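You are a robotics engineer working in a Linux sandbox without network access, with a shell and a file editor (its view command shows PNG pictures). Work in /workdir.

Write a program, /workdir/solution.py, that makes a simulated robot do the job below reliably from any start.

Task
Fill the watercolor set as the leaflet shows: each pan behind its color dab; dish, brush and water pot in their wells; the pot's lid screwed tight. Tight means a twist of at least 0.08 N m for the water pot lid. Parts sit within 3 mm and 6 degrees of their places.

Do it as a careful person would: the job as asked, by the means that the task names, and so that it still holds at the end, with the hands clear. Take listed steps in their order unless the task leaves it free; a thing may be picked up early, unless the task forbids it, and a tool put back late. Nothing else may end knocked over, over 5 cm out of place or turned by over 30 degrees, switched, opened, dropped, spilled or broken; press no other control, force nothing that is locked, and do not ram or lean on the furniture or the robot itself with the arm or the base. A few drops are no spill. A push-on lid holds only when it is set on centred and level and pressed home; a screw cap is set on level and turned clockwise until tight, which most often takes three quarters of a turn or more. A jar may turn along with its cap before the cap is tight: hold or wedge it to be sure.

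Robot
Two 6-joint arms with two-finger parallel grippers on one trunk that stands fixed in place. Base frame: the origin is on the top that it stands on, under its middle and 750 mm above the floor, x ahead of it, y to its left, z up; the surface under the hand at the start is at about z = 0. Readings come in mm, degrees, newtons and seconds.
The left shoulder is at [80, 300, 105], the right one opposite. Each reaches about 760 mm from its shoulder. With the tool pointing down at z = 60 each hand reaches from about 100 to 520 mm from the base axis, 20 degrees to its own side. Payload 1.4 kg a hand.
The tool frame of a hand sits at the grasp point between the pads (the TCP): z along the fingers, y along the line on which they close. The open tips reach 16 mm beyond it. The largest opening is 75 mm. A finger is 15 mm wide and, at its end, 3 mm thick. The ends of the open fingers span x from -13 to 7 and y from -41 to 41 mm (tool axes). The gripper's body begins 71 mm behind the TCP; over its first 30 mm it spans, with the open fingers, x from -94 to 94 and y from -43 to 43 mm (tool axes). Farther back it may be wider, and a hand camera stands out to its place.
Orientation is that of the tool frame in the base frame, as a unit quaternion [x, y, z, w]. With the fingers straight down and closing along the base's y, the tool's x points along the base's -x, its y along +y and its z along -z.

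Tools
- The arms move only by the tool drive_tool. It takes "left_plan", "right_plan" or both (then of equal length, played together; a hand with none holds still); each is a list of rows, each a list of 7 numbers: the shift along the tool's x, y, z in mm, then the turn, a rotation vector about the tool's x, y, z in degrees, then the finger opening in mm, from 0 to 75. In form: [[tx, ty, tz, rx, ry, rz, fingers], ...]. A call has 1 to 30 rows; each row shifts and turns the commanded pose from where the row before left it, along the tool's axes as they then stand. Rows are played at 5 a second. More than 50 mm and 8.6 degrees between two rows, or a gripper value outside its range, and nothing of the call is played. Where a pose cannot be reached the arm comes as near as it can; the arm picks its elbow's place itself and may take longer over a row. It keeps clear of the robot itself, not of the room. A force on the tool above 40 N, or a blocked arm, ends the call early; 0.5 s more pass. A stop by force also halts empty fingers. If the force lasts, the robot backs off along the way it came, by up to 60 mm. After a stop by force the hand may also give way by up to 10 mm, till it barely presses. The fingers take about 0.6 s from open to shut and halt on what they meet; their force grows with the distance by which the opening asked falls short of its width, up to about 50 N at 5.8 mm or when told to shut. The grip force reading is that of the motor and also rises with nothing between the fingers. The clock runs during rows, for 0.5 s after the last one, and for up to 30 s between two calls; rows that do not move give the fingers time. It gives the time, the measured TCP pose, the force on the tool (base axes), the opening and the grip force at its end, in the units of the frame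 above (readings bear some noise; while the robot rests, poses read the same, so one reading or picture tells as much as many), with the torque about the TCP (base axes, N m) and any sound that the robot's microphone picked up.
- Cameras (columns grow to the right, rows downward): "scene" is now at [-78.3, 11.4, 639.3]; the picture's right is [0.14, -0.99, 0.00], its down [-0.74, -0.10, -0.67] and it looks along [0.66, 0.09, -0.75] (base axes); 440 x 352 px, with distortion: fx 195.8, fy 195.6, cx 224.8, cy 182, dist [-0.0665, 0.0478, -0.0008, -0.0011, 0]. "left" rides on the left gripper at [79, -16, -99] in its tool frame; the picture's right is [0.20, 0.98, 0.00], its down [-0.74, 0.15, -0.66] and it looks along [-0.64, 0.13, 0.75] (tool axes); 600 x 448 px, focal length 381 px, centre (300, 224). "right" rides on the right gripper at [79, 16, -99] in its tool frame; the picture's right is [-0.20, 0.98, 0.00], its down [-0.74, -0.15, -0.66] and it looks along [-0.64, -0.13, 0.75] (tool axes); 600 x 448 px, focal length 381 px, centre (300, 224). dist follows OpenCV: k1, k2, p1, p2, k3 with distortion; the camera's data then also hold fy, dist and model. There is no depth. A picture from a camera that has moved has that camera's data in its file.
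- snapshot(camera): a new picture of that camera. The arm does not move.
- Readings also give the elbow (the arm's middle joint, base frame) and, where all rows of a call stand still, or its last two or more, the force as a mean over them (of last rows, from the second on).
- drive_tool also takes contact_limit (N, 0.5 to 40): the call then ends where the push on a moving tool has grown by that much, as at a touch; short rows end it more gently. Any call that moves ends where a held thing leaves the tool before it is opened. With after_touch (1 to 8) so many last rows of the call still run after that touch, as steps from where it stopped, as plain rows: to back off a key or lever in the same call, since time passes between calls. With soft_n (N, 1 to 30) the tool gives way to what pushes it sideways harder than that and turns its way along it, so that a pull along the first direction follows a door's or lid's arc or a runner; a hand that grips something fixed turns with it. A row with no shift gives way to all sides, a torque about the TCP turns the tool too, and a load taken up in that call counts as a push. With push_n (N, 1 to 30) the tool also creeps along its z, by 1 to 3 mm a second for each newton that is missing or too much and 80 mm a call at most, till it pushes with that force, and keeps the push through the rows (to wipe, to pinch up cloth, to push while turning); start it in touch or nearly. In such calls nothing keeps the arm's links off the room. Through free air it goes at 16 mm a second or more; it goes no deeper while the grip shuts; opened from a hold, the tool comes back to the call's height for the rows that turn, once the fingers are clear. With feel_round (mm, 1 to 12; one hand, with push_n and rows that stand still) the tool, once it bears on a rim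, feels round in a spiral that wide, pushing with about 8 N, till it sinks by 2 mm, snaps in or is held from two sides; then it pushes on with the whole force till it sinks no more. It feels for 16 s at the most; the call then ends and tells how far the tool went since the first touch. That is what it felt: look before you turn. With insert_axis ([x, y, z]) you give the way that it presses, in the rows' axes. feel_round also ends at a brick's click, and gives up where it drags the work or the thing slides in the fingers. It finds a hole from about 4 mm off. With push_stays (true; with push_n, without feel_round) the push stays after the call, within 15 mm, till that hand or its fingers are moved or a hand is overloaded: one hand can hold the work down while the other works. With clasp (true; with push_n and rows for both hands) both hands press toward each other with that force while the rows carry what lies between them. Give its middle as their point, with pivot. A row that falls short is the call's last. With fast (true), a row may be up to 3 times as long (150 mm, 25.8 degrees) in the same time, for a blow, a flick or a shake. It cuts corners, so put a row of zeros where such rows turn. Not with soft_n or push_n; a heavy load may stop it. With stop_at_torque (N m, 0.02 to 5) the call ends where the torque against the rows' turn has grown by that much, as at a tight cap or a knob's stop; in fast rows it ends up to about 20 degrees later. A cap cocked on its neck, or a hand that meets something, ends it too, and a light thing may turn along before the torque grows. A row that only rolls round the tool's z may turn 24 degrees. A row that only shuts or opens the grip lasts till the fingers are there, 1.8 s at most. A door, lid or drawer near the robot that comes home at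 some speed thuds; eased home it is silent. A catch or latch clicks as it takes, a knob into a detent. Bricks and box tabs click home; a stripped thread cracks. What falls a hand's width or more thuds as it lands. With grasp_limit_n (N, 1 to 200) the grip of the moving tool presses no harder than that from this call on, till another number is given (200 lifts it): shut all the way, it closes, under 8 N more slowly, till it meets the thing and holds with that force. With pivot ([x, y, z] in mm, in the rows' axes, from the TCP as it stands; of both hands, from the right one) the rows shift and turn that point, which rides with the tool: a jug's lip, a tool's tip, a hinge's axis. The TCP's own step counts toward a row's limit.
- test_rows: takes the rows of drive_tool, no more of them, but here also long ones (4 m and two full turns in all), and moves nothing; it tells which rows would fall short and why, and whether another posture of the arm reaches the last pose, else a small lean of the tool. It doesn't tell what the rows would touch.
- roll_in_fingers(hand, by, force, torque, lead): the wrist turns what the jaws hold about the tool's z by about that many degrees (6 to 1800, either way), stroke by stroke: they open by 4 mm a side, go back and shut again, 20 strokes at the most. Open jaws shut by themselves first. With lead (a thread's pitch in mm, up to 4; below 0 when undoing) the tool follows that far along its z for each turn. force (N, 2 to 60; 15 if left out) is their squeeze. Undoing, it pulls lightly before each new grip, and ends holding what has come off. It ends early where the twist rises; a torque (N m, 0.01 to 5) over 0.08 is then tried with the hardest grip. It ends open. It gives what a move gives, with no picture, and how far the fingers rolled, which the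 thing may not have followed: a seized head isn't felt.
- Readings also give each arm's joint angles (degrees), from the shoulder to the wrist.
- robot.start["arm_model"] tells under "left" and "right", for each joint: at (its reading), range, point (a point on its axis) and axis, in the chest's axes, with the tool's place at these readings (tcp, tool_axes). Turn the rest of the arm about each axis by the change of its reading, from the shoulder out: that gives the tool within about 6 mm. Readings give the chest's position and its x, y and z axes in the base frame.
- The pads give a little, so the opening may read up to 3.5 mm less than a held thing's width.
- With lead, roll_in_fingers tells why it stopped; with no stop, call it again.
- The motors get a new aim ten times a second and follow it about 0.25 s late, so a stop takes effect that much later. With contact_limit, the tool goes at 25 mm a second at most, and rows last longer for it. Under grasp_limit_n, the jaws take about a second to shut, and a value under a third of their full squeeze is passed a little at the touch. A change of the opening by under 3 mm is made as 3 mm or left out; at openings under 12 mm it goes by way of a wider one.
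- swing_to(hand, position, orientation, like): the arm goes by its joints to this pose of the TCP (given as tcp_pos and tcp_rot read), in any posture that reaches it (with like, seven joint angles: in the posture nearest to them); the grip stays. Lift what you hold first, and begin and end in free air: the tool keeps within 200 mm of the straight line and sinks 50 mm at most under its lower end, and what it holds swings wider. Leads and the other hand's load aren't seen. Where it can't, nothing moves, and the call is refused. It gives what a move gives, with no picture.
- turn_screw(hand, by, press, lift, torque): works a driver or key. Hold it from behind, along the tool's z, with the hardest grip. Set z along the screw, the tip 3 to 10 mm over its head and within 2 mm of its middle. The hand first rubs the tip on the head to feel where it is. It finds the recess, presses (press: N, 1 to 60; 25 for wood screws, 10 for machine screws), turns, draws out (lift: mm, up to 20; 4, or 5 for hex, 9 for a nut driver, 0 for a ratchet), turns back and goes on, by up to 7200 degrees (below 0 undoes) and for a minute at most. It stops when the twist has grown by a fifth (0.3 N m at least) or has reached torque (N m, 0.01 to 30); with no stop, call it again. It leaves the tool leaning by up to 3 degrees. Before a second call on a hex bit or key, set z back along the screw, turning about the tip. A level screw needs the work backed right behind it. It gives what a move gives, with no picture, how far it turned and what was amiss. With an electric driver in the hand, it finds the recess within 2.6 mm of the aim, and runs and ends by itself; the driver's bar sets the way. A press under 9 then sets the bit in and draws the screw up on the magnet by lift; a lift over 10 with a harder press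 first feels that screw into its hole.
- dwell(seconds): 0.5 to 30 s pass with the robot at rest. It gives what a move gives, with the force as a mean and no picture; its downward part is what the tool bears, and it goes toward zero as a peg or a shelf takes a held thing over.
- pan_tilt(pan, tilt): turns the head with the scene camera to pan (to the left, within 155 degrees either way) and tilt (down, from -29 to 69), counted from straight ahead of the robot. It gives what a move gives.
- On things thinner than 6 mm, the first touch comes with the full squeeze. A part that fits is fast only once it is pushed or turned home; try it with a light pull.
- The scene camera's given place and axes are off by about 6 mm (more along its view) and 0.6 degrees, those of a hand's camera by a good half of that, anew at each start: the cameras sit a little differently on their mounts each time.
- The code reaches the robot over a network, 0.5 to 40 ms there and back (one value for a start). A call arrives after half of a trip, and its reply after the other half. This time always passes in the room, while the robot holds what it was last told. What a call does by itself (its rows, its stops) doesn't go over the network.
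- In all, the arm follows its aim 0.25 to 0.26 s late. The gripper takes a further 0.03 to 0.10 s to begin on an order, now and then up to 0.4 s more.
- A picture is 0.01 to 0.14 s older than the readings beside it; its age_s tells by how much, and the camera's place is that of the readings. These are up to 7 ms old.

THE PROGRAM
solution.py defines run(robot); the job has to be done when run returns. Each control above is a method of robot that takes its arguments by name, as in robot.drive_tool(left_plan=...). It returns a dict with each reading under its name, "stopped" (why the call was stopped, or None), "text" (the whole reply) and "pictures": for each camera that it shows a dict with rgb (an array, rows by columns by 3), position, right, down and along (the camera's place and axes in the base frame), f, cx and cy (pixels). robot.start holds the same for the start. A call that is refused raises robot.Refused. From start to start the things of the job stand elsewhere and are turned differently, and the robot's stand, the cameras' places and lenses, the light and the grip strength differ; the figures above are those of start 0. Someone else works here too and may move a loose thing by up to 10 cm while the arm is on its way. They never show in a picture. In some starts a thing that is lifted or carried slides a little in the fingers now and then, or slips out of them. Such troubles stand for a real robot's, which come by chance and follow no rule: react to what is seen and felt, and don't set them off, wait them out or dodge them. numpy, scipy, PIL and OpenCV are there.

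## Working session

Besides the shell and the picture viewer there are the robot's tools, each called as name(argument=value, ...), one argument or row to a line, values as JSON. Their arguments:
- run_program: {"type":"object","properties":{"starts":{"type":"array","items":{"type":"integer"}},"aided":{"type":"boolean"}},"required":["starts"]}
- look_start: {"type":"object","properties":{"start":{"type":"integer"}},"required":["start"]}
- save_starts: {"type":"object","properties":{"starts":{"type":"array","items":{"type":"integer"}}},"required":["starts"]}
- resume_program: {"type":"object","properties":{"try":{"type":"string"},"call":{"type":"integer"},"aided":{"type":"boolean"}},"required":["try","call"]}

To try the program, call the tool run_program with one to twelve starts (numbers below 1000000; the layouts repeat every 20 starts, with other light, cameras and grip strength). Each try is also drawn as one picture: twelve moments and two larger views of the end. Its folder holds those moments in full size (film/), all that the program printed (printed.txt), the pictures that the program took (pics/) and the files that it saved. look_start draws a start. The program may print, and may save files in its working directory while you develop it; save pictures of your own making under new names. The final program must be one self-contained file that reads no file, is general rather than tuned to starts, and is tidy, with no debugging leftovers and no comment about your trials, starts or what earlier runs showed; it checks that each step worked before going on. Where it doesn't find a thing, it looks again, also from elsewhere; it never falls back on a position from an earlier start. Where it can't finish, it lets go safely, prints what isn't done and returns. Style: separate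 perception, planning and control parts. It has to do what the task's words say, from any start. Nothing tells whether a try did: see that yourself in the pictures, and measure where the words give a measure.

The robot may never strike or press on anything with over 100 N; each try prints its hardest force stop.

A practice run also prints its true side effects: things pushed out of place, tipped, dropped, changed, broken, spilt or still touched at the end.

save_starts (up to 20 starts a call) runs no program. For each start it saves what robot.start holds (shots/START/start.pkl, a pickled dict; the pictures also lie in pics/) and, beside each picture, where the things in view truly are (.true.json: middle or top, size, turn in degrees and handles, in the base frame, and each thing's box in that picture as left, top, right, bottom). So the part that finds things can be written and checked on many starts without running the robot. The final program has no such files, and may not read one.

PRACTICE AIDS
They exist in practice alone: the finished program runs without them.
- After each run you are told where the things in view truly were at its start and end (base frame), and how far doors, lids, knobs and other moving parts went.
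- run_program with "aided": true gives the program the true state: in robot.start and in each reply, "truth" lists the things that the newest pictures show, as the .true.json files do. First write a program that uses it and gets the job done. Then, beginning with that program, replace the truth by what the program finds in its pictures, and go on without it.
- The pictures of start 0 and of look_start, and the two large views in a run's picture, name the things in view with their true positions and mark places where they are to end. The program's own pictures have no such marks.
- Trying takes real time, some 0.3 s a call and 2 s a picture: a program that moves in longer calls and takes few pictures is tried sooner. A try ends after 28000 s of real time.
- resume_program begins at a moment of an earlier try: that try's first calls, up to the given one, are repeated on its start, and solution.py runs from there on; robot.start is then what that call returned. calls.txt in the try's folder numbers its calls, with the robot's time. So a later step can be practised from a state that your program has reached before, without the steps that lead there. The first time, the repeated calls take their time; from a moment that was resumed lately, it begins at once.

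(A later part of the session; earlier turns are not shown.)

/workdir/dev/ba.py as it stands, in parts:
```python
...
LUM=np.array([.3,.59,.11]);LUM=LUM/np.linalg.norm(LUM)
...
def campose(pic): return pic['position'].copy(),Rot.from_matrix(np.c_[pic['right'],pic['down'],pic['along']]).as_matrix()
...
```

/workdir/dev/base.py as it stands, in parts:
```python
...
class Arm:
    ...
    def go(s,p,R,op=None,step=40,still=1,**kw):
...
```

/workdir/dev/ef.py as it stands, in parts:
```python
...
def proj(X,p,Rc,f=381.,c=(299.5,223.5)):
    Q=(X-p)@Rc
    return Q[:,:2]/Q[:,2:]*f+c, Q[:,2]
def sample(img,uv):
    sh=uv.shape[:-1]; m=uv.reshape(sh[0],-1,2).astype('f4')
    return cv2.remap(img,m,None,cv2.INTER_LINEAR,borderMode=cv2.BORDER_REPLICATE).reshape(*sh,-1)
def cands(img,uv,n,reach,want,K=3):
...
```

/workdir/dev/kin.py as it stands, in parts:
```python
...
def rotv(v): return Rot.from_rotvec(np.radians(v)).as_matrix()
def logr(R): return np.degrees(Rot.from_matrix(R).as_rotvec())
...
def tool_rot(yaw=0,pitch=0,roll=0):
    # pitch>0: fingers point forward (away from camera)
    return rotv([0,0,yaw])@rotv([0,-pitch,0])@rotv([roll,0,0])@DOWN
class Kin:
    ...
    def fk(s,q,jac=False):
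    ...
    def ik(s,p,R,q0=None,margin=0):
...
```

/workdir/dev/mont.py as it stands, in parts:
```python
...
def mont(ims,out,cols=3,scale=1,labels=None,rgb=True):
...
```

```bash
cd /workdir/dev
cat > ke2.py <<'EOF'
from ba import *
V,g=pickle.load(open('V2.pkl','rb'))
np.set_printoptions(precision=2)
def feats(k,q):
    p,R,J,P,A=k.fk(q,True)
    com=[(1,(P[1]+P[2])/2,1.5),(2,(P[2]+P[3])/2,1.0),(3,P[4],0.5),(4,P[5],0.4),(5,p-R[:,2]*110,0.7)]
    tau=np.zeros(6)
    for j in range(6):
        for l,c,m in com:
            if l>=j: tau[j]+=A[j]@np.cross((c-P[j])/1000,[0,0,-9.81*m])
    return tau,P,A
for run in ('004_start0','004_start13','004_start15'):
  for hand in ('left','right'):
    S=[v for v in V if v['run']==run and v['l']['hand']==hand]; k=Kin(S[0]['start'],hand)
    out=[]
    for src in ('cam',):
     for mode in (0,1,2,3,4):
      M=[];Y=[];qp=None
      for v in S:
        l=v['l']; p0,R0=campose(l['pic'])
        tau,P,A=feats(k,l['q']); J=np.vstack([np.cross(A,p0-P).T*np.pi/180,A.T])
        y=np.r_[v['p']+v['H']-p0,logr(v['Rc']@R0.T)]
        Mt=np.zeros((6,6));Mt[:3,:3]=l['R'];Mt[3:,3:]=l['R']
        sg=np.sign(l['q']-qp) if qp is not None else np.zeros(6); qp=l['q']
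        cols=[Mt/[1,1,1,1,1,1],J]
        if mode>=1: cols.append(J*tau)
        if mode>=2: cols.append(np.eye(6)[:,:3])
        if mode>=3: cols.append(J*sg)
        if mode>=4: cols.append(J*np.tanh(tau/0.05))
        W=np.array([1,1,1,4,4,4.])[:,None]
        M.append(np.hstack(cols)*W);Y.append(y*W[:,0])
      M=np.vstack(M[1:]);Y=np.concatenate(Y[1:]); pr=np.r_[[1/3]*3,[2]*3,[.3]*(M.shape[1]-6)]*0.3
      x=np.linalg.solve(M.T@M+np.diag(pr**2),M.T@Y); r=((Y-M@x).reshape(-1,6)/W.T)
      print(run,hand,mode,'res',r.std(0))
      if mode in (3,4): print('    mount',x[:6],'dq',x[6:12],'C',x[12:18],'base',x[18:21],'bl',x[21:27],x[27:])
EOF
python3 ke2.py
```

```text
004_start0 left 0 res [0.47 0.4  0.77 0.13 0.11 0.12]
004_start0 left 1 res [0.38 0.45 0.34 0.09 0.1  0.11]
004_start0 left 2 res [0.32 0.28 0.23 0.06 0.07 0.11]
004_start0 left 3 res [0.26 0.22 0.22 0.05 0.06 0.09]
    mount [-1.75  2.29 -0.86  0.67  0.25 -0.14] dq [-0.01 -0.52 -1.16 -1.08  0.49  0.8 ] C [ 0.    0.05  0.21  0.29  0.89 -0.78] base [-4.36  0.7  -0.92] bl [-0.06 -0.01  0.   -0.   -0.06 -0.  ] []
004_start0 left 4 res [0.26 0.22 0.22 0.05 0.06 0.09]
    mount [-1.71  2.26 -0.89  0.68  0.28 -0.15] dq [-0.02 -0.26 -0.61 -1.12  0.5   0.79] C [ 0.    0.05  0.23  0.14  0.83 -0.26] base [-4.38  0.68 -0.79] bl [-0.06 -0.01  0.   -0.   -0.06 -0.01] [ 0.   -0.26 -0.61  0.05  0.03 -0.03]
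004_start0 right 0 res [0.77 1.18 0.72 0.14 0.12 0.12]
004_start0 right 1 res [0.74 1.17 0.49 0.17 0.1  0.13]
004_start0 right 2 res [0.68 0.35 0.28 0.05 0.06 0.12]
004_start0 right 3 res [0.59 0.3  0.25 0.04 0.06 0.11]
    mount [-0.03  0.73 -4.78 -0.05  0.36 -0.02] dq [ 0.24 -0.21 -0.32  2.38  0.54  1.11] C [ 0.    0.04  0.08  0.27  0.37 -0.93] base [10.8  -0.36 -1.56] bl [-0.06 -0.01  0.01 -0.   -0.04 -0.  ] []
004_start0 right 4 res [0.59 0.29 0.25 0.04 0.06 0.11]
    mount [-0.04  0.71 -4.73 -0.05  0.35 -0.02] dq [ 0.25 -0.09 -0.14  1.82  0.54  1.12] C [0.   0.04 0.08 0.19 0.45 2.03] base [10.83 -0.41 -1.39] bl [-0.06 -0.01  0.01 -0.01 -0.04 -0.  ] [ 0.   -0.09 -0.14  0.58 -0.03 -0.16]
004_start13 left 0 res [0.82 0.66 0.61 0.13 0.15 0.15]
004_start13 left 1 res [0.77 0.69 0.42 0.11 0.12 0.15]
004_start13 left 2 res [0.66 0.34 0.42 0.06 0.08 0.15]
004_start13 left 3 res [0.6  0.31 0.39 0.06 0.06 0.14]
    mount [-3.63 -1.35  3.24  0.05 -0.22  0.13] dq [-0.16 -0.35 -0.33 -1.29  0.15 -0.63] C [0.   0.06 0.07 0.25 0.14 0.23] base [-6.34 -2.2  -2.45] bl [-0.04 -0.03  0.02  0.02 -0.06 -0.01] []
004_start13 left 4 res [0.6  0.31 0.38 0.06 0.06 0.14]
    mount [-3.57 -1.37  3.16  0.06 -0.18  0.13] dq [-0.16 -0.17 -0.2  -1.35  0.16 -0.63] C [0.   0.06 0.08 0.1  0.06 1.7 ] base [-6.39 -2.14 -2.33] bl [-0.04 -0.03  0.02  0.01 -0.06 -0.01] [ 0.   -0.17 -0.2   0.06  0.04 -0.09]
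004_start13 right 0 res [1.26 1.55 1.05 0.23 0.21 0.15]
004_start13 right 1 res [1.25 1.45 0.83 0.25 0.17 0.16]
004_start13 right 2 res [0.46 0.38 0.41 0.09 0.08 0.15]
004_start13 right 3 res [0.4  0.33 0.41 0.09 0.08 0.12]
    mount [ 0.73 -1.61 -1.85 -0.03  0.11  0.2 ] dq [ 0.01 -0.07 -1.44  3.07 -0.21  1.39] C [0.   0.06 0.27 0.35 0.15 0.06] base [12.63 -3.76 -1.84] bl [-0.07 -0.03 -0.03  0.01 -0.05 -0.04] []
004_start13 right 4 res [0.37 0.32 0.41 0.08 0.07 0.12]
    mount [ 0.73 -1.65 -1.72 -0.02  0.1   0.2 ] dq [-0.   -0.02 -0.81  3.03 -0.21  1.38] C [0.   0.06 0.31 0.07 0.5  0.13] base [12.53 -3.75 -1.56] bl [-0.06 -0.03 -0.03  0.   -0.05 -0.04] [ 0.   -0.02 -0.81  0.11 -0.06  0.01]
004_start15 left 0 res [0.76 0.65 0.68 0.16 0.11 0.14]
004_start15 left 1 res [0.8  0.58 0.56 0.13 0.08 0.13]
004_start15 left 2 res [0.56 0.42 0.37 0.09 0.06 0.13]
004_start15 left 3 res [0.42 0.29 0.38 0.09 0.07 0.1 ]
    mount [-1.34 -3.33 -0.79 -0.22  0.37  0.28] dq [ 0.29 -0.24 -1.6   1.11  1.74 -3.44] C [0.   0.06 0.3  0.31 1.03 0.32] base [ 3.01 -3.56 -2.31] bl [-0.09 -0.02 -0.   -0.03 -0.01 -0.  ] []
004_start15 left 4 res [0.41 0.28 0.38 0.09 0.07 0.1 ]
    mount [-1.29 -3.32 -0.78 -0.21  0.39  0.3 ] dq [ 0.29 -0.11 -0.85  1.05  1.74 -3.41] C [0.   0.06 0.32 0.03 1.13 1.09] base [ 3.02 -3.48 -2.02] bl [-0.09 -0.02 -0.   -0.03 -0.   -0.  ] [ 0.   -0.11 -0.85  0.08 -0.   -0.04]
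004_start15 right 0 res [0.77 0.59 1.   0.17 0.11 0.14]
004_start15 right 1 res [0.77 0.69 0.6  0.12 0.11 0.14]
004_start15 right 2 res [0.65 0.42 0.55 0.08 0.07 0.14]
004_start15 right 3 res [0.46 0.34 0.48 0.07 0.07 0.13]
    mount [-0.12  1.09 -4.93 -0.44  0.09  0.07] dq [-0.42 -0.45 -3.5  -0.47 -0.01  3.85] C [ 0.    0.07  0.66 -0.01 -0.16 -1.05] base [-5.03 -1.3  -2.71] bl [-0.08 -0.04  0.04  0.02 -0.04 -0.01] []
004_start15 right 4 res [0.45 0.34 0.49 0.07 0.07 0.13]
    mount [-0.13  1.11 -4.88 -0.44  0.08  0.08] dq [-0.41 -0.22 -1.76 -0.5  -0.01  3.85] C [ 0.    0.07  0.67 -0.05 -0.05  0.16] base [-5.02 -1.31 -2.64] bl [-0.08 -0.04  0.04  0.02 -0.04 -0.01] [ 0.   -0.22 -1.76  0.04 -0.03 -0.07]
```

```bash
cd /workdir/dev; cat > ke3.py <<'EOF'
from ba import *
from ke2f import feats
V,g=pickle.load(open('V2.pkl','rb'))
np.set_printoptions(precision=2)
for run in ('004_start0','004_start13','004_start15'):
  for hand in ('left','right'):
    S=[v for v in V if v['run']==run and v['l']['hand']==hand]; k=Kin(S[0]['start'],hand)
    mp=np.mean([v['l']['R'].T@(campose(v['l']['pic'])[0]-v['l']['p']) for v in S],0); mR=Rot.from_matrix([v['l']['R'].T@campose(v['l']['pic'])[1] for v in S]).mean().as_matrix()
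    for src in ('cam','tcp','q'):
      pre=[];qp=S[0]['l']['q']
      for v in S:
        l=v['l']; p0,R0=campose(l['pic'])
        if src=='cam': R=R0@mR.T;p=p0-R@mp
        elif src=='tcp': p,R=l['p'],l['R']
        else: p,R=k.fk(l['q'])
        pk,Rk=k.fk(l['q']); pre.append((l['q'],feats(k,l['q'])[0],np.sign(l['q']-qp),Rk.T@(p-pk),Rk.T@R));qp=l['q']
      pr=np.r_[[3]*3,[.4]*3,[2]*6,[.3]*4,[8]*3,[.3]*2,[.1]*6]
      def res(x):
        o=[]
        for v,(q,tau,sg,dp,dR) in zip(S[1:],pre[1:]):
            p,R=k.fk(q+x[6:12]+np.r_[0,x[12:16],0]*tau+x[21:27]*sg); p=p+R@dp;R=R@dR
            Rb=rotv([x[19],x[20],0]); p=Rb@(p-k.pt[0])+k.pt[0]+x[16:19];R=Rb@R
            o.append(np.r_[p+R@(mp+x[:3])-v['p']-v['H'],4*logr(R@rotv(x[3:6])@mR@v['Rc'].T)])
        return np.r_[np.ravel(o),.3*x/pr]
      s=least_squares(res,np.zeros(27),max_nfev=4);x=s.x;r=s.fun[:-27].reshape(-1,6)/[1,1,1,4,4,4]
      print(run,hand,src,'res',r.std(0))
      if src=='tcp':print('    mount',mp+x[:3],x[3:6],'dq',x[6:12],'C',x[12:16],'base',x[16:21],'bl',x[21:27])
EOF
(echo "from kin import *"; sed -n '/^def feats/,/return tau/p' ke2.py) > ke2f.py; time python3 ke3.py
```

```text
004_start0 left cam res [0.26 0.21 0.18 0.05 0.06 0.09]
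004_start0 left tcp res [0.29 0.25 0.2  0.06 0.08 0.1 ]
    mount [  77.29  -14.58 -100.09] [ 0.65  0.21 -0.32] dq [ 0.02 -0.35 -0.23 -1.25  0.29  0.68] C [0.06 0.09 0.39 0.74] base [-3.78  0.19  0.79 -0.02 -0.33] bl [-0.06 -0.01  0.01  0.01 -0.05 -0.  ]
004_start0 left q res [0.28 0.27 0.18 0.06 0.07 0.11]
004_start0 right cam res [0.79 0.63 0.43 0.11 0.07 0.12]
004_start0 right tcp res [0.85 0.56 0.42 0.11 0.08 0.11]
    mount [  79.31   16.32 -101.14] [-0.18  0.27 -0.45] dq [-0.57  0.36 -0.66  2.48  0.6   0.75] C [0.01 0.03 0.5  0.15] base [ 3.5   0.06  1.12 -0.08  0.24] bl [-0.04 -0.01  0.02  0.02 -0.06  0.03]
004_start0 right q res [0.82 0.6  0.48 0.12 0.08 0.12]
004_start13 left cam res [0.52 0.37 0.25 0.06 0.06 0.09]
004_start13 left tcp res [0.54 0.5  0.28 0.09 0.07 0.11]
    mount [ 75.49 -16.06 -97.52] [-0.09 -0.1   0.81] dq [ 0.12  0.07  0.53 -1.94 -0.69  0.46] C [0.03 0.05 0.09 0.45] base [-2.    0.92 -1.17  0.17 -0.88] bl [-0.05 -0.03 -0.01  0.02 -0.08 -0.05]
004_start13 left q res [0.53 0.46 0.31 0.09 0.06 0.11]
004_start13 right cam res [0.87 0.99 0.88 0.18 0.12 0.15]
004_start13 right tcp res [0.82 0.91 0.86 0.18 0.1  0.17]
    mount [ 79.13  16.38 -99.26] [-0.32  0.19  1.13] dq [-1.06  0.94 -1.16  2.69  0.   -0.61] C [0.01 0.13 0.33 0.02] base [ 3.77 -0.9   0.52 -0.05  0.16] bl [-0.07 -0.08 -0.06  0.03 -0.08 -0.02]
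004_start13 right q res [0.8  0.89 0.86 0.17 0.12 0.15]
004_start15 left cam res [0.37 0.3  0.27 0.08 0.07 0.08]
004_start15 left tcp res [0.38 0.29 0.28 0.1  0.07 0.09]
    mount [  77.91  -17.09 -100.02] [-0.18  0.32  1.54] dq [ 0.11  0.67 -0.85  0.77  1.21 -2.28] C [0.02 0.15 0.31 0.56] base [ 3.12 -2.39 -0.05  0.2  -0.6 ] bl [-0.1  -0.02  0.01 -0.02 -0.02 -0.01]
004_start15 left q res [0.36 0.29 0.33 0.09 0.08 0.08]
004_start15 right cam res [0.48 0.32 0.19 0.04 0.07 0.09]
004_start15 right tcp res [0.59 0.35 0.2  0.07 0.07 0.09]
    mount [  79.85   17.56 -100.65] [-0.39  0.19  0.25] dq [-0.37 -0.09 -0.05 -0.71 -0.85  3.83] C [0.06 0.12 0.45 0.61] base [-0.91 -1.86 -0.17  0.06 -1.08] bl [-0.08 -0.01  0.01  0.01 -0.06 -0.02]
004_start15 right q res [0.62 0.34 0.28 0.08 0.09 0.09]
real	0m11.153s
user	0m11.229s
sys	0m0.104s
```

```bash
cd /workdir/dev; cat > ke4.py <<'EOF'
from ba import *
from ke2f import feats
V,g=pickle.load(open('V2.pkl','rb'))
np.set_printoptions(precision=2)
def build(S,k,groups):
    M=[];Y=[];qp=S[0]['l']['q']
    for v in S[1:]:
        l=v['l']; p0,R0=campose(l['pic']); q=l['q']
        tau,P,A=feats(k,q); J=np.vstack([np.cross(A,p0-P).T*np.pi/180,A.T])
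        y=np.r_[v['p']+v['H']-p0,logr(v['Rc']@R0.T)]
        Mt=np.zeros((6,6));Mt[:3,:3]=l['R'];Mt[3:,3:]=l['R']
        sg=np.sign(q-qp); qp=q
        T=lambda a:np.r_[a,0,0,0]
        Rr=lambda a,c:np.r_[np.cross(a,p0-c)*np.pi/180,a]
        u=lambda a:a/np.linalg.norm(a)
        rad=np.cross(A[1],[0,0,1.])
        G=dict(mount=Mt*[3,3,3,.5,.5,.5],dq=J*3,C=(J*tau)[:,1:5]*[.1,.3,.5,1],base=np.eye(6)[:,:3]*10,bl=J*sg*.1,
          tilt=np.c_[Rr(np.array([1.,0,0]),P[0]),Rr(np.array([0,1.,0]),P[0])]*1,
          links=np.c_[T(rad),T(A[1]),T(u(P[2]-P[1])),T(u(P[3]-P[2])),T(A[4]),T(u(P[4]-P[3]))]*3,
          gain=J*(q-k.at)/57*1, ecc=np.c_[J*np.sin(np.radians(q)),J*np.cos(np.radians(q))]*.5,
          ecc2=np.c_[J*np.sin(2*np.radians(q)),J*np.cos(2*np.radians(q))]*.2,
          skew=np.c_[Rr(rad,P[1]),Rr(u(P[2]-P[1]),P[2]),Rr(u(P[3]-P[2]),P[3]),Rr(np.cross(A[3],A[4]),P[4]),Rr(np.cross(A[4],A[5]),P[5])]*.5)
        W=np.array([1,1,1,4,4,4.])[:,None]
        M.append(np.hstack([G[n] for n in groups])*W);Y.append(y*W[:,0])
    return np.vstack(M),np.concatenate(Y)
sets=[]
for run in ('004_start0','004_start13','004_start15'):
  for hand in ('left','right'):
    S=[v for v in V if v['run']==run and v['l']['hand']==hand]; sets.append((S,Kin(S[0]['start'],hand)))
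b=['mount','dq','C','bl']
for gr in (b,b+['base'],b+['base','tilt'],b+['base','links'],b+['links'],b+['gain'],b+['base','gain'],b+['base','ecc'],b+['base','ecc2'],b+['base','skew'],b+['base','tilt','gain'],b+['base','tilt','gain','links'],b+['base','tilt','gain','links','ecc','ecc2','skew']):
    ev=[];rr=[];X=[]
    for S,k in sets:
        M,Y=build(S,k,gr);C=M@M.T+np.eye(len(Y))*.3**2; a=np.linalg.solve(C,Y)
        ev.append(-.5*Y@a-.5*np.linalg.slogdet(C)[1]);rr.append((a*.09).std());X.append(M.T@a)
    print(gr[4:],np.round(ev),round(sum(ev)),np.array(rr))
    if gr[4:] in (['base','gain'],): print(np.array(X))
EOF
time python3 ke4.py
```

```text
[] [  13. -358. -182. -959.  -75. -172.] -1733 [0.38 0.67 0.56 0.98 0.46 0.54]
['base'] [ 89.  15. -37.  -4.  16. -28.] 52 [0.26 0.36 0.42 0.38 0.36 0.41]
['base', 'tilt'] [92. 26. 37. 78. 78. 82.] 393 [0.25 0.34 0.33 0.27 0.27 0.27]
['base', 'links'] [ 90.  14. -28.   5.  22. -26.] 76 [0.25 0.36 0.4  0.36 0.34 0.4 ]
['links'] [  39. -146.  -78. -455.   20.  -50.] -669 [0.33 0.52 0.46 0.72 0.35 0.43]
['gain'] [  31. -313. -175. -882.  -36. -103.] -1479 [0.34 0.63 0.54 0.93 0.41 0.48]
['base', 'gain'] [ 90.  25. -26.  -1.  31. -15.] 104 [0.24 0.34 0.39 0.37 0.32 0.38]
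[[-0.62  0.76 -0.05  1.39  0.31 -0.27 -0.1   0.05 -0.37 -0.37  0.17  0.26 -0.31  0.82  0.8   0.64 -0.89 -0.12 -0.02 -0.12 -0.53 -0.12 -0.41  0.03  0.03  0.4   0.72  0.03  0.22 -0.24  0.07]
 [-0.03  0.26 -1.08 -0.21  0.43 -0.1  -0.14 -0.07 -0.11  0.84  0.19  0.37  0.11  0.37  0.7  -0.15 -0.84 -0.14  0.14 -0.09 -0.44 -0.11  1.11  0.05 -0.12  0.63  0.14 -0.13  0.02 -0.34  0.05]
 [-1.23 -0.47  1.37  0.2  -0.72  0.26 -0.27 -0.15 -0.02 -0.41  0.06 -0.24  0.52  0.2   0.67 -0.35 -0.65 -0.24  0.24  0.19 -0.51 -0.14 -0.63 -0.32 -0.22  0.57 -0.02 -0.19 -0.05 -0.36  0.06]
 [ 0.26 -0.52 -0.67 -0.08  0.3   0.42 -0.1  -0.19 -0.25  0.95 -0.07  0.45  0.95  0.76  0.87  0.24 -0.8  -0.17 -0.04  0.07 -0.51 -0.3   1.31 -0.3  -0.14  0.32 -0.38 -0.25 -0.07  0.05 -0.03]
 [-0.48 -1.12 -0.12 -0.33  0.66  0.62 -0.1  -0.19 -0.29  0.29  0.59 -1.17  0.83  0.81  1.21  0.88 -1.19 -0.14  0.11 -0.28 -0.04 -0.17  0.3  -0.41 -0.08  0.61 -0.3  -0.1   0.31 -0.1   0.08]
 [-0.06  0.38 -1.23 -0.95 -0.09  0.17 -0.33 -0.19 -0.99 -0.15  0.01  1.25  0.52  2.08 -0.2  -0.6  -0.92 -0.33  0.46  0.19 -0.44 -0.27 -0.47 -0.01 -0.22  0.55  0.03 -0.25 -0.31 -0.31  0.07]]
['base', 'ecc'] [ 91.  26. -18.   5.  33. -10.] 126 [0.24 0.34 0.39 0.36 0.32 0.37]
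['base', 'ecc2'] [ 90.  26. -20.   8.  32.  -9.] 126 [0.24 0.34 0.39 0.35 0.32 0.37]
['base', 'skew'] [88. 17. 13. 31. 30. 20.] 201 [0.25 0.35 0.35 0.33 0.33 0.34]
['base', 'tilt', 'gain'] [92. 31. 40. 75. 79. 76.] 392 [0.23 0.32 0.31 0.25 0.25 0.25]
['base', 'tilt', 'gain', 'links'] [89. 25. 34. 69. 73. 71.] 361 [0.22 0.32 0.31 0.25 0.24 0.25]
['base', 'tilt', 'gain', 'links', 'ecc', 'ecc2', 'skew'] [77. 14. 35. 65. 64. 60.] 316 [0.21 0.32 0.28 0.23 0.23 0.24]
real	0m3.680s
user	0m6.921s
sys	0m0.102s
```

```bash
cd /workdir/dev
cat > f1.py <<'EOF'
from ba import *
D=pickle.load(open('../runs/004_start13/log.pkl','rb'));l=D['log'][0]
p,Rc=campose(l['pic']);mR=l['R'].T@Rc; mp=np.array([79.,-16.4,-99.2])+[-3.6,-1.2,3]
print(mR)
def tri(a,b,s):
    A=[];B=[]
    for uv,g in ((a,75.1),(b,30.1)):
        d=mR@np.array([(uv[0]-299.5)/380.5,(uv[1]-223)/380.5,1]);d/=np.linalg.norm(d);P=np.eye(3)-np.outer(d,d);A.append(P);B.append(P@(mp-[0,s*g/2,0]))
    x,r=np.linalg.lstsq(np.vstack(A),np.concatenate(B))[:2];return x,np.sqrt(r)
for n,a,b,s in (('tipin',(197.5,150),(265.5,162),-1),('tipout',(191,147.5),(260,159.5),-1),('oknee',(149,196),(232,211),-1),('corner',(81,369),(211,384),-1),('pad',(104,332),(223,346),-1),('tip2',(417,188),(357,177),1),('iknee2',(402,211),(344,199),1),('oknee2',(455,242),(384,228),1),('ocorner2',(556,352),(468,337),1),('pad2',(501,377),(404,365),1),('body',(330,409),(215,396),1)):
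    print(n,*tri(a,b,s))
ims=[]
for run in ('004_start13','004_start15'):
  D=pickle.load(open(f'../runs/{run}/log.pkl','rb'))
  for i in (0,3,5,42+0,42+3,42+5):
    im=D['log'][i]['pic']['rgb'];u=[400 if i<42 else 195,355 if i<42 else 250,0,0,0,300][0] if i%42==0 else (350 if i<42 else 250) if i%42==3 else 300
    ims.append((255*(im[140:260,u-50:u+50]/255.)**.55).astype('u1'))
mont(ims,'../v/a.png',cols=6,scale=3)
EOF
python3 f1.py
```

```text
[[ 0.2  -0.74 -0.64]
 [ 0.98  0.15  0.13]
 [ 0.   -0.66  0.75]]
tipin [ 5.81 -0.1  13.42] [0.]
tipout [ 6.85 -2.04 12.63] [0.04]
oknee [  5.93  -7.55 -14.11] [0.37]
corner [  6.13  -4.72 -63.29] [0.27]
pad [  5.98  -3.74 -55.57] [0.11]
tip2 [ 5.08  2.23 15.15] [0.1]
iknee2 [-4.33 -0.04 13.32] [0.58]
oknee2 [  7.56   6.2  -13.96] [0.55]
ocorner2 [  7.91  20.24 -48.37] [0.65]
pad2 [  5.87   4.12 -55.5 ] [0.18]
body [  1.49 -33.83 -63.75] [0.29]
```

View /workdir/v/a.png

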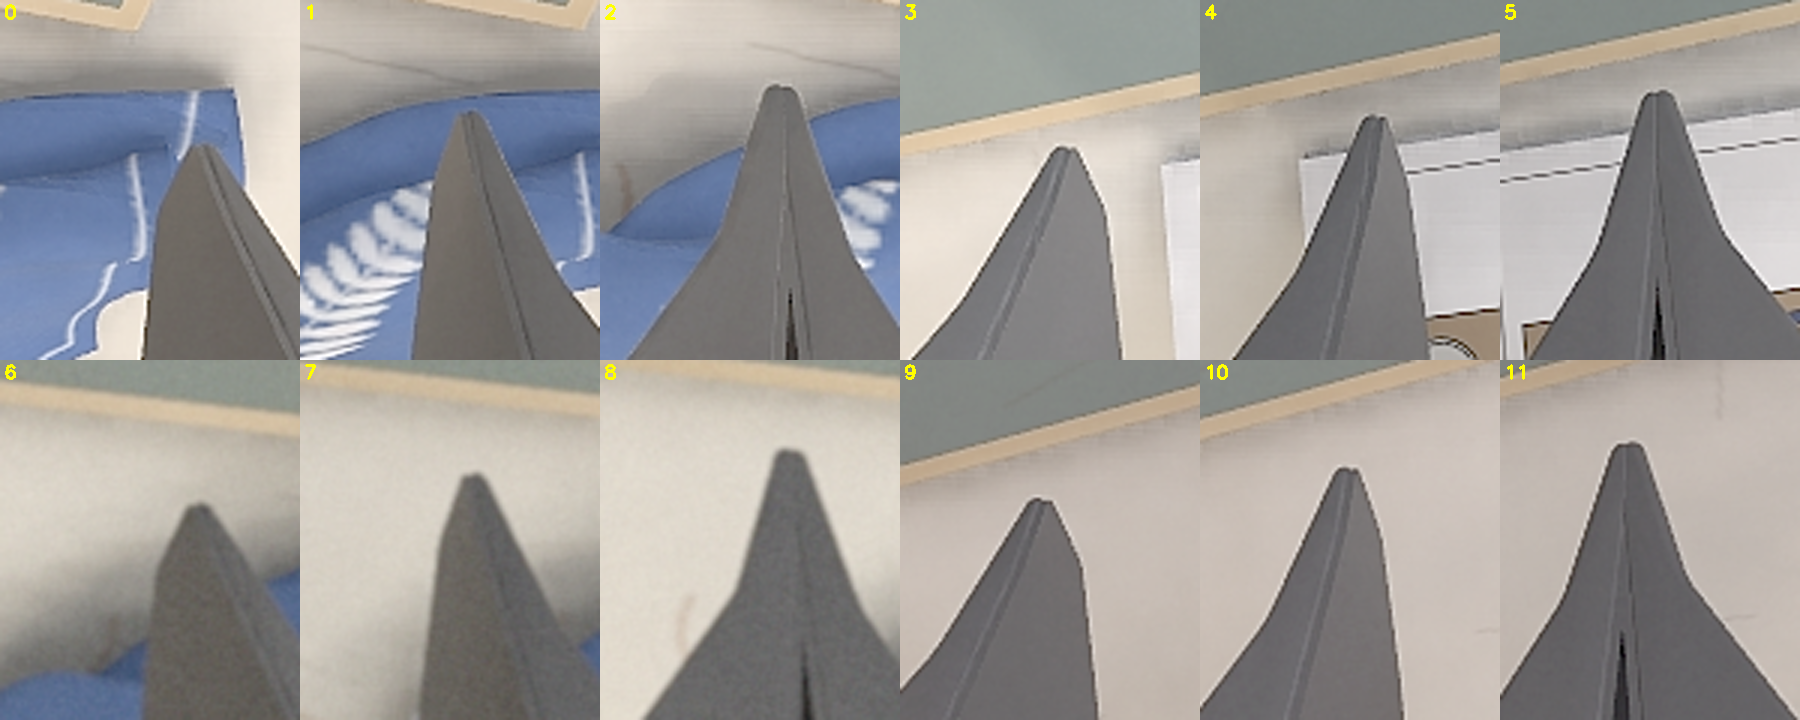

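```bash
cd /workdir/dev; cat > f2.py <<'EOF'
from ba import *
F=380.5;C=(299.5,223.)
cams=[]
def add(pics,hand,Rt,pt):
    p,Rc=campose(pics[0][0]); sg=1 if hand=='left' else -1
    cams.append(dict(pics=[(q['rgb'].astype('f4'),g) for q,g in pics],hand=hand,R=Rt.T@Rc,p=Rt.T@(p-pt)))
for run in ('004_start0','004_start13','004_start15'):
    D=pickle.load(open(f'../runs/{run}/log.pkl','rb'))
    for o,h in ((0,'left'),(42,'right')):
        L=D['log'][o:o+5]; add([(l['pic'],l['gap']) for l in L],h,L[0]['R'],L[0]['p'])
for s in range(20):
    d=pickle.load(open(f'../shots/{s}/start.pkl','rb'))
    for h in ('left','right'):
        if s not in (0,13,15): add([(d['pictures'][h],75.)],h,Rot.from_quat(d[h+'_tcp_rot']).as_matrix(),np.array(d[h+'_tcp_pos']))
for h in ('left','right'):
    S=[c for c in cams if c['hand']==h]; R0=Rot.from_matrix([c['R'] for c in S]).mean().as_matrix();p0=np.mean([c['p'] for c in S],0);print(h,p0,R0.round(4).tolist())
    for c in S: c['R0']=R0;c['p0']=np.array([79,-16.4 if h=='left' else 16.4,-99.2]);c['x']=np.zeros(6)
P=np.array([[6.2,20,-48],[6.2,7,-14],[6.2,2.5,14],[6.2,0,14.5],[-5,0,14.5],[-35,3.5,-55.]]);P0=P.copy()
NS=[10,12,2,4,16]; EX=[(.25,.92),(.08,.95),(.35,.65),(.25,.85),(.04,.6)]
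def model(P,gap):
    X=[];T=[];S=[]
    for s in (1,-1):
        Q=P*[1,s,1]+[0,s*gap/2,0]
        for i,n in enumerate(NS):
            for t in np.linspace(*EX[i],n): X.append(Q[i]+t*(Q[i+1]-Q[i]));T.append(Q[i+1]-Q[i]);S.append((s,i))
    return np.array(X),np.array(T),np.array(S)
def pr(X,c,x): return proj(X,c['p0']+x[:3],rotv(x[3:])@c['R0'],F,C)[0]
def setup(c,gap,P):
    X,T,S=model(P,gap);u=pr(X,c,c['x']);t=pr(X+T*.01,c,c['x'])-u;n=t[:,::-1]*[1,-1];n/=np.linalg.norm(n,axis=1)[:,None];n*=-S[:,:1]
    ok=(u[:,0]>4)&(u[:,0]<595)&(u[:,1]<385)&((S[:,1]<3)|(S[:,0]*(X[:,1]-c['p0'][1])>6))
    return X,u,n,ok,S
for c in cams:
    img,gap=c['pics'][0];X,u,n,ok,S=setup(c,gap,P)
    b=cv2.GaussianBlur(img@LUM.astype('f4'),(0,0),2.0);gx=cv2.Sobel(b,-1,1,0)/8;gy=cv2.Sobel(b,-1,0,1)/8
    best=(-1e9,)
    for dx in np.arange(-8,8.1,1):
      for dz in np.arange(-8,8.1,1):
        G=np.array([pr(X[ok],c,np.array([dx,dy,dz,0,0,0])) for dy in np.arange(-8,8.1,1)]); d=sample(gx,G)[...,0]*n[ok,0]+sample(gy,G)[...,0]*n[ok,1]; sc=np.clip(d,-10,10).sum(1)
        if sc.max()>best[0]: best=(sc.max(),dx,sc.argmax()-8.,dz)
    c['x'][:3]=best[1:]
for outer in range(10):
    reach=8 if outer<3 else 4 if outer<6 else 2.5; sg=reach/4
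    nc=len(cams);N=18+6*nc;A=np.zeros((N,N));b=np.zeros(N);RS=[];SS=[]
    for j,c in enumerate(cams):
      for img,gap in c['pics']:
        X,u,n,ok,S=setup(c,gap,P);off,st=cands(img,u[ok],n[ok],reach,np.tile(LUM,(ok.sum(),1)));r=off[:,0];w=np.minimum(st[:,0]/15,1)*(st[:,0]>4)/(1+(r/sg)**2)**2/.3**2
        J=np.zeros((ok.sum(),N))
        for i in range(18): J[:,i]=((pr(model(P+np.eye(18)[i].reshape(6,3)*.01,gap)[0],c,c['x'])-u)*n).sum(1)[ok]/.01
        for i in range(6): J[:,18+6*j+i]=((pr(X,c,c['x']+np.eye(6)[i]*.01)-u)*n).sum(1)[ok]/.01
        A+=(J*w[:,None]).T@J;b+=(J*w[:,None]).T@r;RS.append(r[w>1]);SS.append(S[ok][w>1])
    sd=np.r_[np.full(18,3.),np.tile([2.5,2.5,2.5,.35,.35,.35],nc)];sd[[2,17]]=.01;sd[15]=20;cur=np.r_[(P-P0).ravel(),np.concatenate([c['x'] for c in cams])]
    d=np.linalg.solve(A+np.diag(1/sd**2),b-cur/sd**2);P=P+d[:18].reshape(6,3)
    for j,c in enumerate(cams): c['x']=c['x']+d[18+6*j:24+6*j]
    RS=np.concatenate(RS);SS=np.concatenate(SS)
print(P,RS.std(),[(len(RS[SS[:,1]==i]),RS[SS[:,1]==i].mean().round(2),RS[SS[:,1]==i].std().round(2)) for i in range(5)])
XX=np.array([c['x'] for c in cams]);print(XX[:6],XX.mean(0),XX.std(0),[XX[[c['hand']==h for c in cams]].mean(0) for h in ('left','right')])
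ims=[]
for c,k in ((cams[0],0),(cams[1],2),(cams[3],3),(cams[4],1),(cams[9],0),(cams[20],0)):
    im,gap=c['pics'][k];im=im.astype('u1');X,u,n,ok,S=setup(c,gap,P)
    for x,m in zip(u[ok],n[ok]): cv2.line(im,tuple(np.round(x).astype(int)),tuple(np.round(x+4*m).astype(int)),(0,255,0))
    ims.append(im[120:])
mont(ims,'../v/a.png')
EOF
time python3 f2.py
```

```text
left [  78.88  -16.26 -100.13] [[0.2023, -0.7386, -0.643], [0.9793, 0.1525, 0.1329], [-0.0001, -0.6566, 0.7542]]
right [ 79.    16.6  -98.45] [[-0.203, -0.7387, -0.6428], [0.9792, -0.1526, -0.1339], [0.0008, -0.6566, 0.7543]]
[[  6.03  22.35 -48.  ]
 [  5.74   7.61 -12.24]
 [  5.68   2.69  15.58]
 [  4.39   0.25  16.03]
 [ -7.62  -0.35  13.05]
 [-68.03   3.08 -55.  ]] 0.2397735511295353 [(1095, np.float64(-0.0), np.float64(0.15)), (1499, np.float64(-0.01), np.float64(0.15)), (251, np.float64(-0.0), np.float64(0.23)), (430, np.float64(-0.05), np.float64(0.32)), (1652, np.float64(-0.02), np.float64(0.32))]
[[-1.95  2.73 -1.19  0.72  0.08  0.15]
 [ 0.15  0.78 -3.43 -0.05  0.2  -0.03]
 [-3.68 -1.34  4.25  0.03 -0.28  0.08]
 [ 0.63 -1.9  -1.25 -0.05 -0.01  0.03]
 [-1.73 -3.81 -0.34 -0.19  0.2   0.03]
 [ 0.36  0.93 -3.85 -0.43 -0.04 -0.02]] [ 0.11  0.01 -0.09 -0.01  0.    0.01] [2.7  1.98 3.01 0.23 0.22 0.18] [array([ 0.64, -0.46,  0.41,  0.04, -0.03, -0.02]), array([-0.42,  0.48, -0.59, -0.06,  0.03,  0.04])]
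real	0m10.256s
user	0m15.512s
sys	0m0.183s
```

View /workdir/v/a.png

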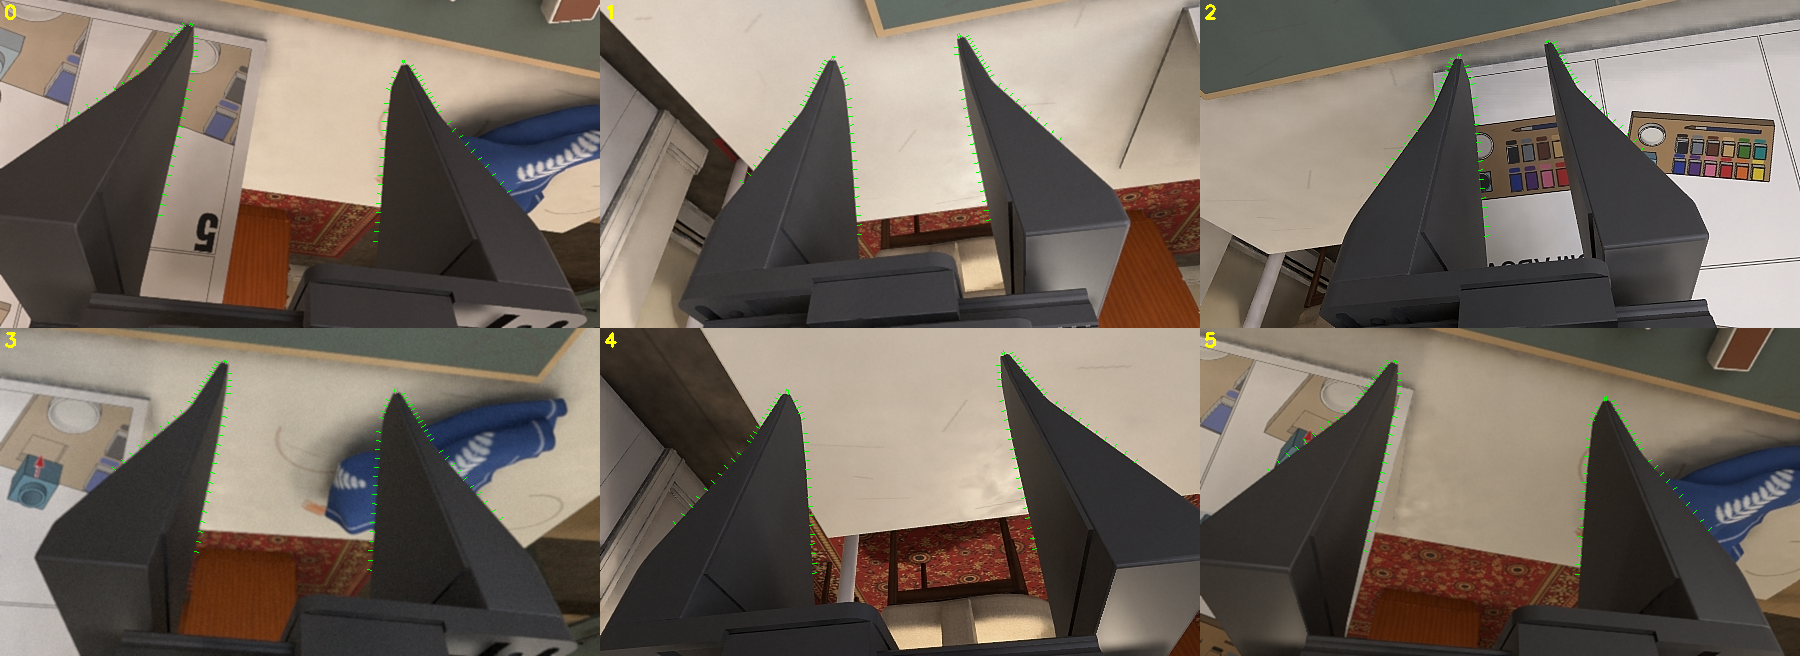

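```bash
cd /workdir
cat > solution.py <<'EOF'
import sys; sys.path.insert(0,'/workdir/dev')
import os,time,io,contextlib
from base import *
def run(robot):
    A=Arm(robot,'left'); log=[]; t0=time.time()
    A.go([330,200,70],tool_rot(0,5),30)
    q0=A.kin.ik(A.cp,A.cR)[0]
    with contextlib.redirect_stdout(io.StringIO()):
      for j in range(6):
        for d in list(np.arange(0,1.21,.1))+list(np.arange(1.1,-1.01,-.1))+[-.5,0]:
            q=q0.copy();q[j]+=d
            r=A.go(*A.kin.fk(q),still=0); log.append(dict(j=j,qc=q,q=A.q,p=A.p,R=A.R,t=r['t']))
    print(time.time()-t0)
    t0=time.time(); robot.snapshot(camera='left'); print(time.time()-t0)
    pickle.dump(dict(log=log,start=robot.start),open('log.pkl','wb'))
EOF
```

```text
(no output)
```

run_program(
  starts=[9],
)

```text
start 9: the program ran to its end; ended at 166 s after 224 calls; force stops 0; side effects: none; picture: runs/005_start9/film.png
truly, at the start (base frame, mm): large watercolor pan middle [380.0, 440.0, 19.0], turned -68.0 degrees; large watercolor pan middle [300.0, -70.0, 19.0], turned -89.0 degrees; square water pot middle [319.0, -288.0, 33.0], turned -101.0 degrees; large watercolor pan middle [220.0, 310.0, 19.0], turned -99.0 degrees; large watercolor pan middle [380.0, 375.0, 19.0], turned -110.0 degrees; short wash brush middle [409.0, 120.0, 23.0], turned -90.0 degrees; large watercolor pan middle [220.0, -70.0, 19.0], turned -95.0 degrees; large watercolor pan middle [220.0, 375.0, 19.0], turned -94.0 degrees; large watercolor pan middle [380.0, -70.0, 19.0], turned -110.0 degrees; large watercolor pan middle [300.0, 310.0, 19.0], turned -110.0 degrees; small mixing dish middle [237.0, -288.0, 20.0], turned -59.0 degrees; large watercolor pan middle [300.0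, 375.0, 19.0], turned -102.0 degrees; large watercolor pan middle [380.0, 310.0, 19.0], turned -76.0 degrees; water pot lid middle [225.0, -129.0, 18.0], turned 36.0 degrees; watercolor board middle [305.0, 120.0, 12.0], turned -90.0 degrees; wooden pan holder middle [285.0, 120.0, 21.0], turned -90.0 degrees
truly, at the end (base frame, mm): large watercolor pan middle [380.0, 440.0, 19.0], turned -68.0 degrees; large watercolor pan middle [300.0, -70.0, 19.0], turned -89.0 degrees; square water pot middle [319.0, -288.0, 33.0], turned -101.0 degrees; large watercolor pan middle [220.0, 310.0, 19.0], turned -99.0 degrees; large watercolor pan middle [380.0, 375.0, 19.0], turned -110.0 degrees; short wash brush middle [409.0, 120.0, 23.0], turned -90.0 degrees; large watercolor pan middle [220.0, -70.0, 19.0], turned -95.0 degrees; large watercolor pan middle [220.0, 375.0, 19.0], turned -94.0 degrees; large watercolor pan middle [380.0, -70.0, 19.0], turned -110.0 degrees; large watercolor pan middle [300.0, 310.0, 19.0], turned -110.0 degrees; small mixing dish middle [237.0, -288.0, 20.0], turned -59.0 degrees; large watercolor pan middle [300.0, 375.0, 19.0], turned -102.0 degrees; large watercolor pan middle [380.0, 310.0, 19.0], turned -76.0 degrees; water pot lid middle [225.0, -129.0, 18.0], turned 36.0 degrees; wooden pan holder middle [285.0, 120.0, 21.0], turned -90.0 degrees; watercolor board middle [305.0, 120.0, 12.0], turned -90.0 degrees
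left t 1.6 cmd [330. 200.  70.] err [-0.5 -0.6 -0.4] [ 0.1  0.2 -0.1] F [-1.1 -0.7 -0.7] gap 29.6 None []
108.05137896537781
0.4708137512207031
```

```bash
cd /workdir/dev; python3 -c "
import pickle,numpy as np
np.set_printoptions(suppress=True,linewidth=250,precision=2)
D=pickle.load(open('../runs/005_start9/log.pkl','rb'));L=D['log']
for j in range(6):
    S=[l for l in L if l['j']==j]; q0=S[0]['qc'][j]
    print(j,'cmd',' '.join('%4.1f'%(l['qc'][j]-q0) for l in S))
    print('  err',' '.join('%4.1f'%(l['q'][j]-l['qc'][j]) for l in S))
print(L[1]['t']-L[0]['t'])
"
```

```text
0 cmd  0.0  0.1  0.2  0.3  0.4  0.5  0.6  0.7  0.8  0.9  1.0  1.1  1.2  1.1  1.0  0.9  0.8  0.7  0.6  0.5  0.4  0.3  0.2  0.1  0.0 -0.1 -0.2 -0.3 -0.4 -0.5 -0.6 -0.7 -0.8 -0.9 -1.0 -0.5  0.0
  err  0.2  0.1  0.1  0.0 -0.1 -0.1  0.1  0.0 -0.1  0.0 -0.1  0.0 -0.1  0.0  0.0  0.0  0.1  0.0  0.1  0.0  0.1  0.2  0.1  0.1  0.1  0.1  0.0  0.0  0.1  0.0 -0.1  0.0  0.0  0.0 -0.1 -0.2 -0.1
1 cmd  0.0  0.1  0.2  0.3  0.4  0.5  0.6  0.7  0.8  0.9  1.0  1.1  1.2  1.1  1.0  0.9  0.8  0.7  0.6  0.5  0.4  0.3  0.2  0.1  0.0 -0.1 -0.2 -0.3 -0.4 -0.5 -0.6 -0.7 -0.8 -0.9 -1.0 -0.5  0.0
  err -0.0 -0.0 -0.1 -0.3 -0.0 -0.1 -0.0 -0.1 -0.2 -0.3  0.1 -0.0 -0.1 -0.0  0.1  0.2  0.3  0.3 -0.0  0.1  0.2  0.3 -0.0  0.1  0.2  0.3  0.4 -0.0  0.1  0.2  0.3  0.4  0.5 -0.1 -0.0 -0.3 -0.1
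2 cmd  0.0  0.1  0.2  0.3  0.4  0.5  0.6  0.7  0.8  0.9  1.0  1.1  1.2  1.1  1.0  0.9  0.8  0.7  0.6  0.5  0.4  0.3  0.2  0.1  0.0 -0.1 -0.2 -0.3 -0.4 -0.5 -0.6 -0.7 -0.8 -0.9 -1.0 -0.5  0.0
  err -0.0 -0.1  0.1  0.1  0.1  0.2 -0.3 -0.2 -0.3  0.1 -0.0 -0.1 -0.0  0.1  0.1  0.2 -0.1 -0.1 -0.2 -0.5 -0.2 -0.5 -0.4 -0.1 -0.0 -0.0 -0.0 -0.3 -0.2 -0.2 -0.4  0.2 -0.0  0.1 -0.0 -0.2 -0.2
3 cmd  0.0  0.1  0.2  0.3  0.4  0.5  0.6  0.7  0.8  0.9  1.0  1.1  1.2  1.1  1.0  0.9  0.8  0.7  0.6  0.5  0.4  0.3  0.2  0.1  0.0 -0.1 -0.2 -0.3 -0.4 -0.5 -0.6 -0.7 -0.8 -0.9 -1.0 -0.5  0.0
  err  0.0 -0.2 -0.2 -0.2 -0.3 -0.1 -0.3 -0.4 -0.5  0.2  0.1  0.0 -0.1  0.0  0.2  0.2  0.3  0.4  0.2  0.3  0.4  0.5  0.6  0.1  0.2  0.2  0.2  0.3  0.1  0.2  0.3  0.4  0.5  0.5  0.1  0.2  0.0
4 cmd  0.0  0.1  0.2  0.3  0.4  0.5  0.6  0.7  0.8  0.9  1.0  1.1  1.2  1.1  1.0  0.9  0.8  0.7  0.6  0.5  0.4  0.3  0.2  0.1  0.0 -0.1 -0.2 -0.3 -0.4 -0.5 -0.6 -0.7 -0.8 -0.9 -1.0 -0.5  0.0
  err  0.0 -0.1 -0.2  0.1 -0.1 -0.2 -0.3 -0.4 -0.1 -0.2 -0.3 -0.4 -0.2 -0.1  0.0  0.1  0.2  0.3 -0.1  0.1  0.2  0.3  0.4  0.1  0.2  0.3  0.4 -0.1  0.0  0.1  0.2  0.3  0.4  0.2  0.3 -0.2 -0.3
5 cmd  0.0  0.1  0.2  0.3  0.4  0.5  0.6  0.7  0.8  0.9  1.0  1.1  1.2  1.1  1.0  0.9  0.8  0.7  0.6  0.5  0.4  0.3  0.2  0.1  0.0 -0.1 -0.2 -0.3 -0.4 -0.5 -0.6 -0.7 -0.8 -0.9 -1.0 -0.5  0.0
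  err -0.2 -0.3 -0.4 -0.5 -0.2 -0.3 -0.4 -0.5 -0.6 -0.4 -0.4 -0.5 -0.6 -0.5 -0.4 -0.3 -0.2 -0.1 -0.0 -0.0  0.1  0.2  0.3  0.4 -0.0  0.1  0.3  0.4  0.2  0.3  0.3  0.1 -0.0  0.1  0.2 -0.2 -0.4
0.7000000000000002
```

```bash
cd /workdir
cat > solution.py <<'EOF'
import sys; sys.path.insert(0,'/workdir/dev')
import os,time,io,contextlib
from base import *
def run(robot):
    L=Arm(robot,'left'); R=Arm(robot,'right'); log=[]
    def snap(A):
        r=robot.snapshot(camera=A.hand); log.append(dict(hand=A.hand,pic=r['pictures'][A.hand],p=L.p,R=L.R,gap=L.gap))
    with contextlib.redirect_stdout(io.StringIO()):
        R.go([300,-60,110],tool_rot(80,50)); 
        L.go([300,170,120],tool_rot(0,0),40); snap(R)
        L.go([300,170,120],tool_rot(-90,0),40); snap(R)
        L.go([300,170,120],tool_rot(-90,0),75); snap(R)
        R.go([300,-250,130],tool_rot(0,0))
        L.go([315,68,60],tool_rot(0,0),0,still=4)
    # press on the holder top
    for z in (50,47,44,41,38,34,30,38,41,44,47,52): L.go([315,58,z],tool_rot(0,0),still=2)
    print('slot wall')
    L.go([279,87,60],tool_rot(0,0)); L.go([279,87,43],tool_rot(0,0))
    for y in (91,95,99,103,107,87): L.go([279,y,43],tool_rot(0,0),still=2)
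    for x in (287,292,297,302,279): L.go([x,87,43],tool_rot(0,0),still=2)
    r=L.go([279,87,20],tool_rot(0,0),step=3,contact_limit=3); print(r['text'][:400])
    r=L.go(L.cp,L.cR); 
    r=L.go(L.cp+[0,0,40],L.cR)
    pickle.dump(dict(log=log,start=robot.start),open('log.pkl','wb'))
EOF
```

```text
(no output)
```

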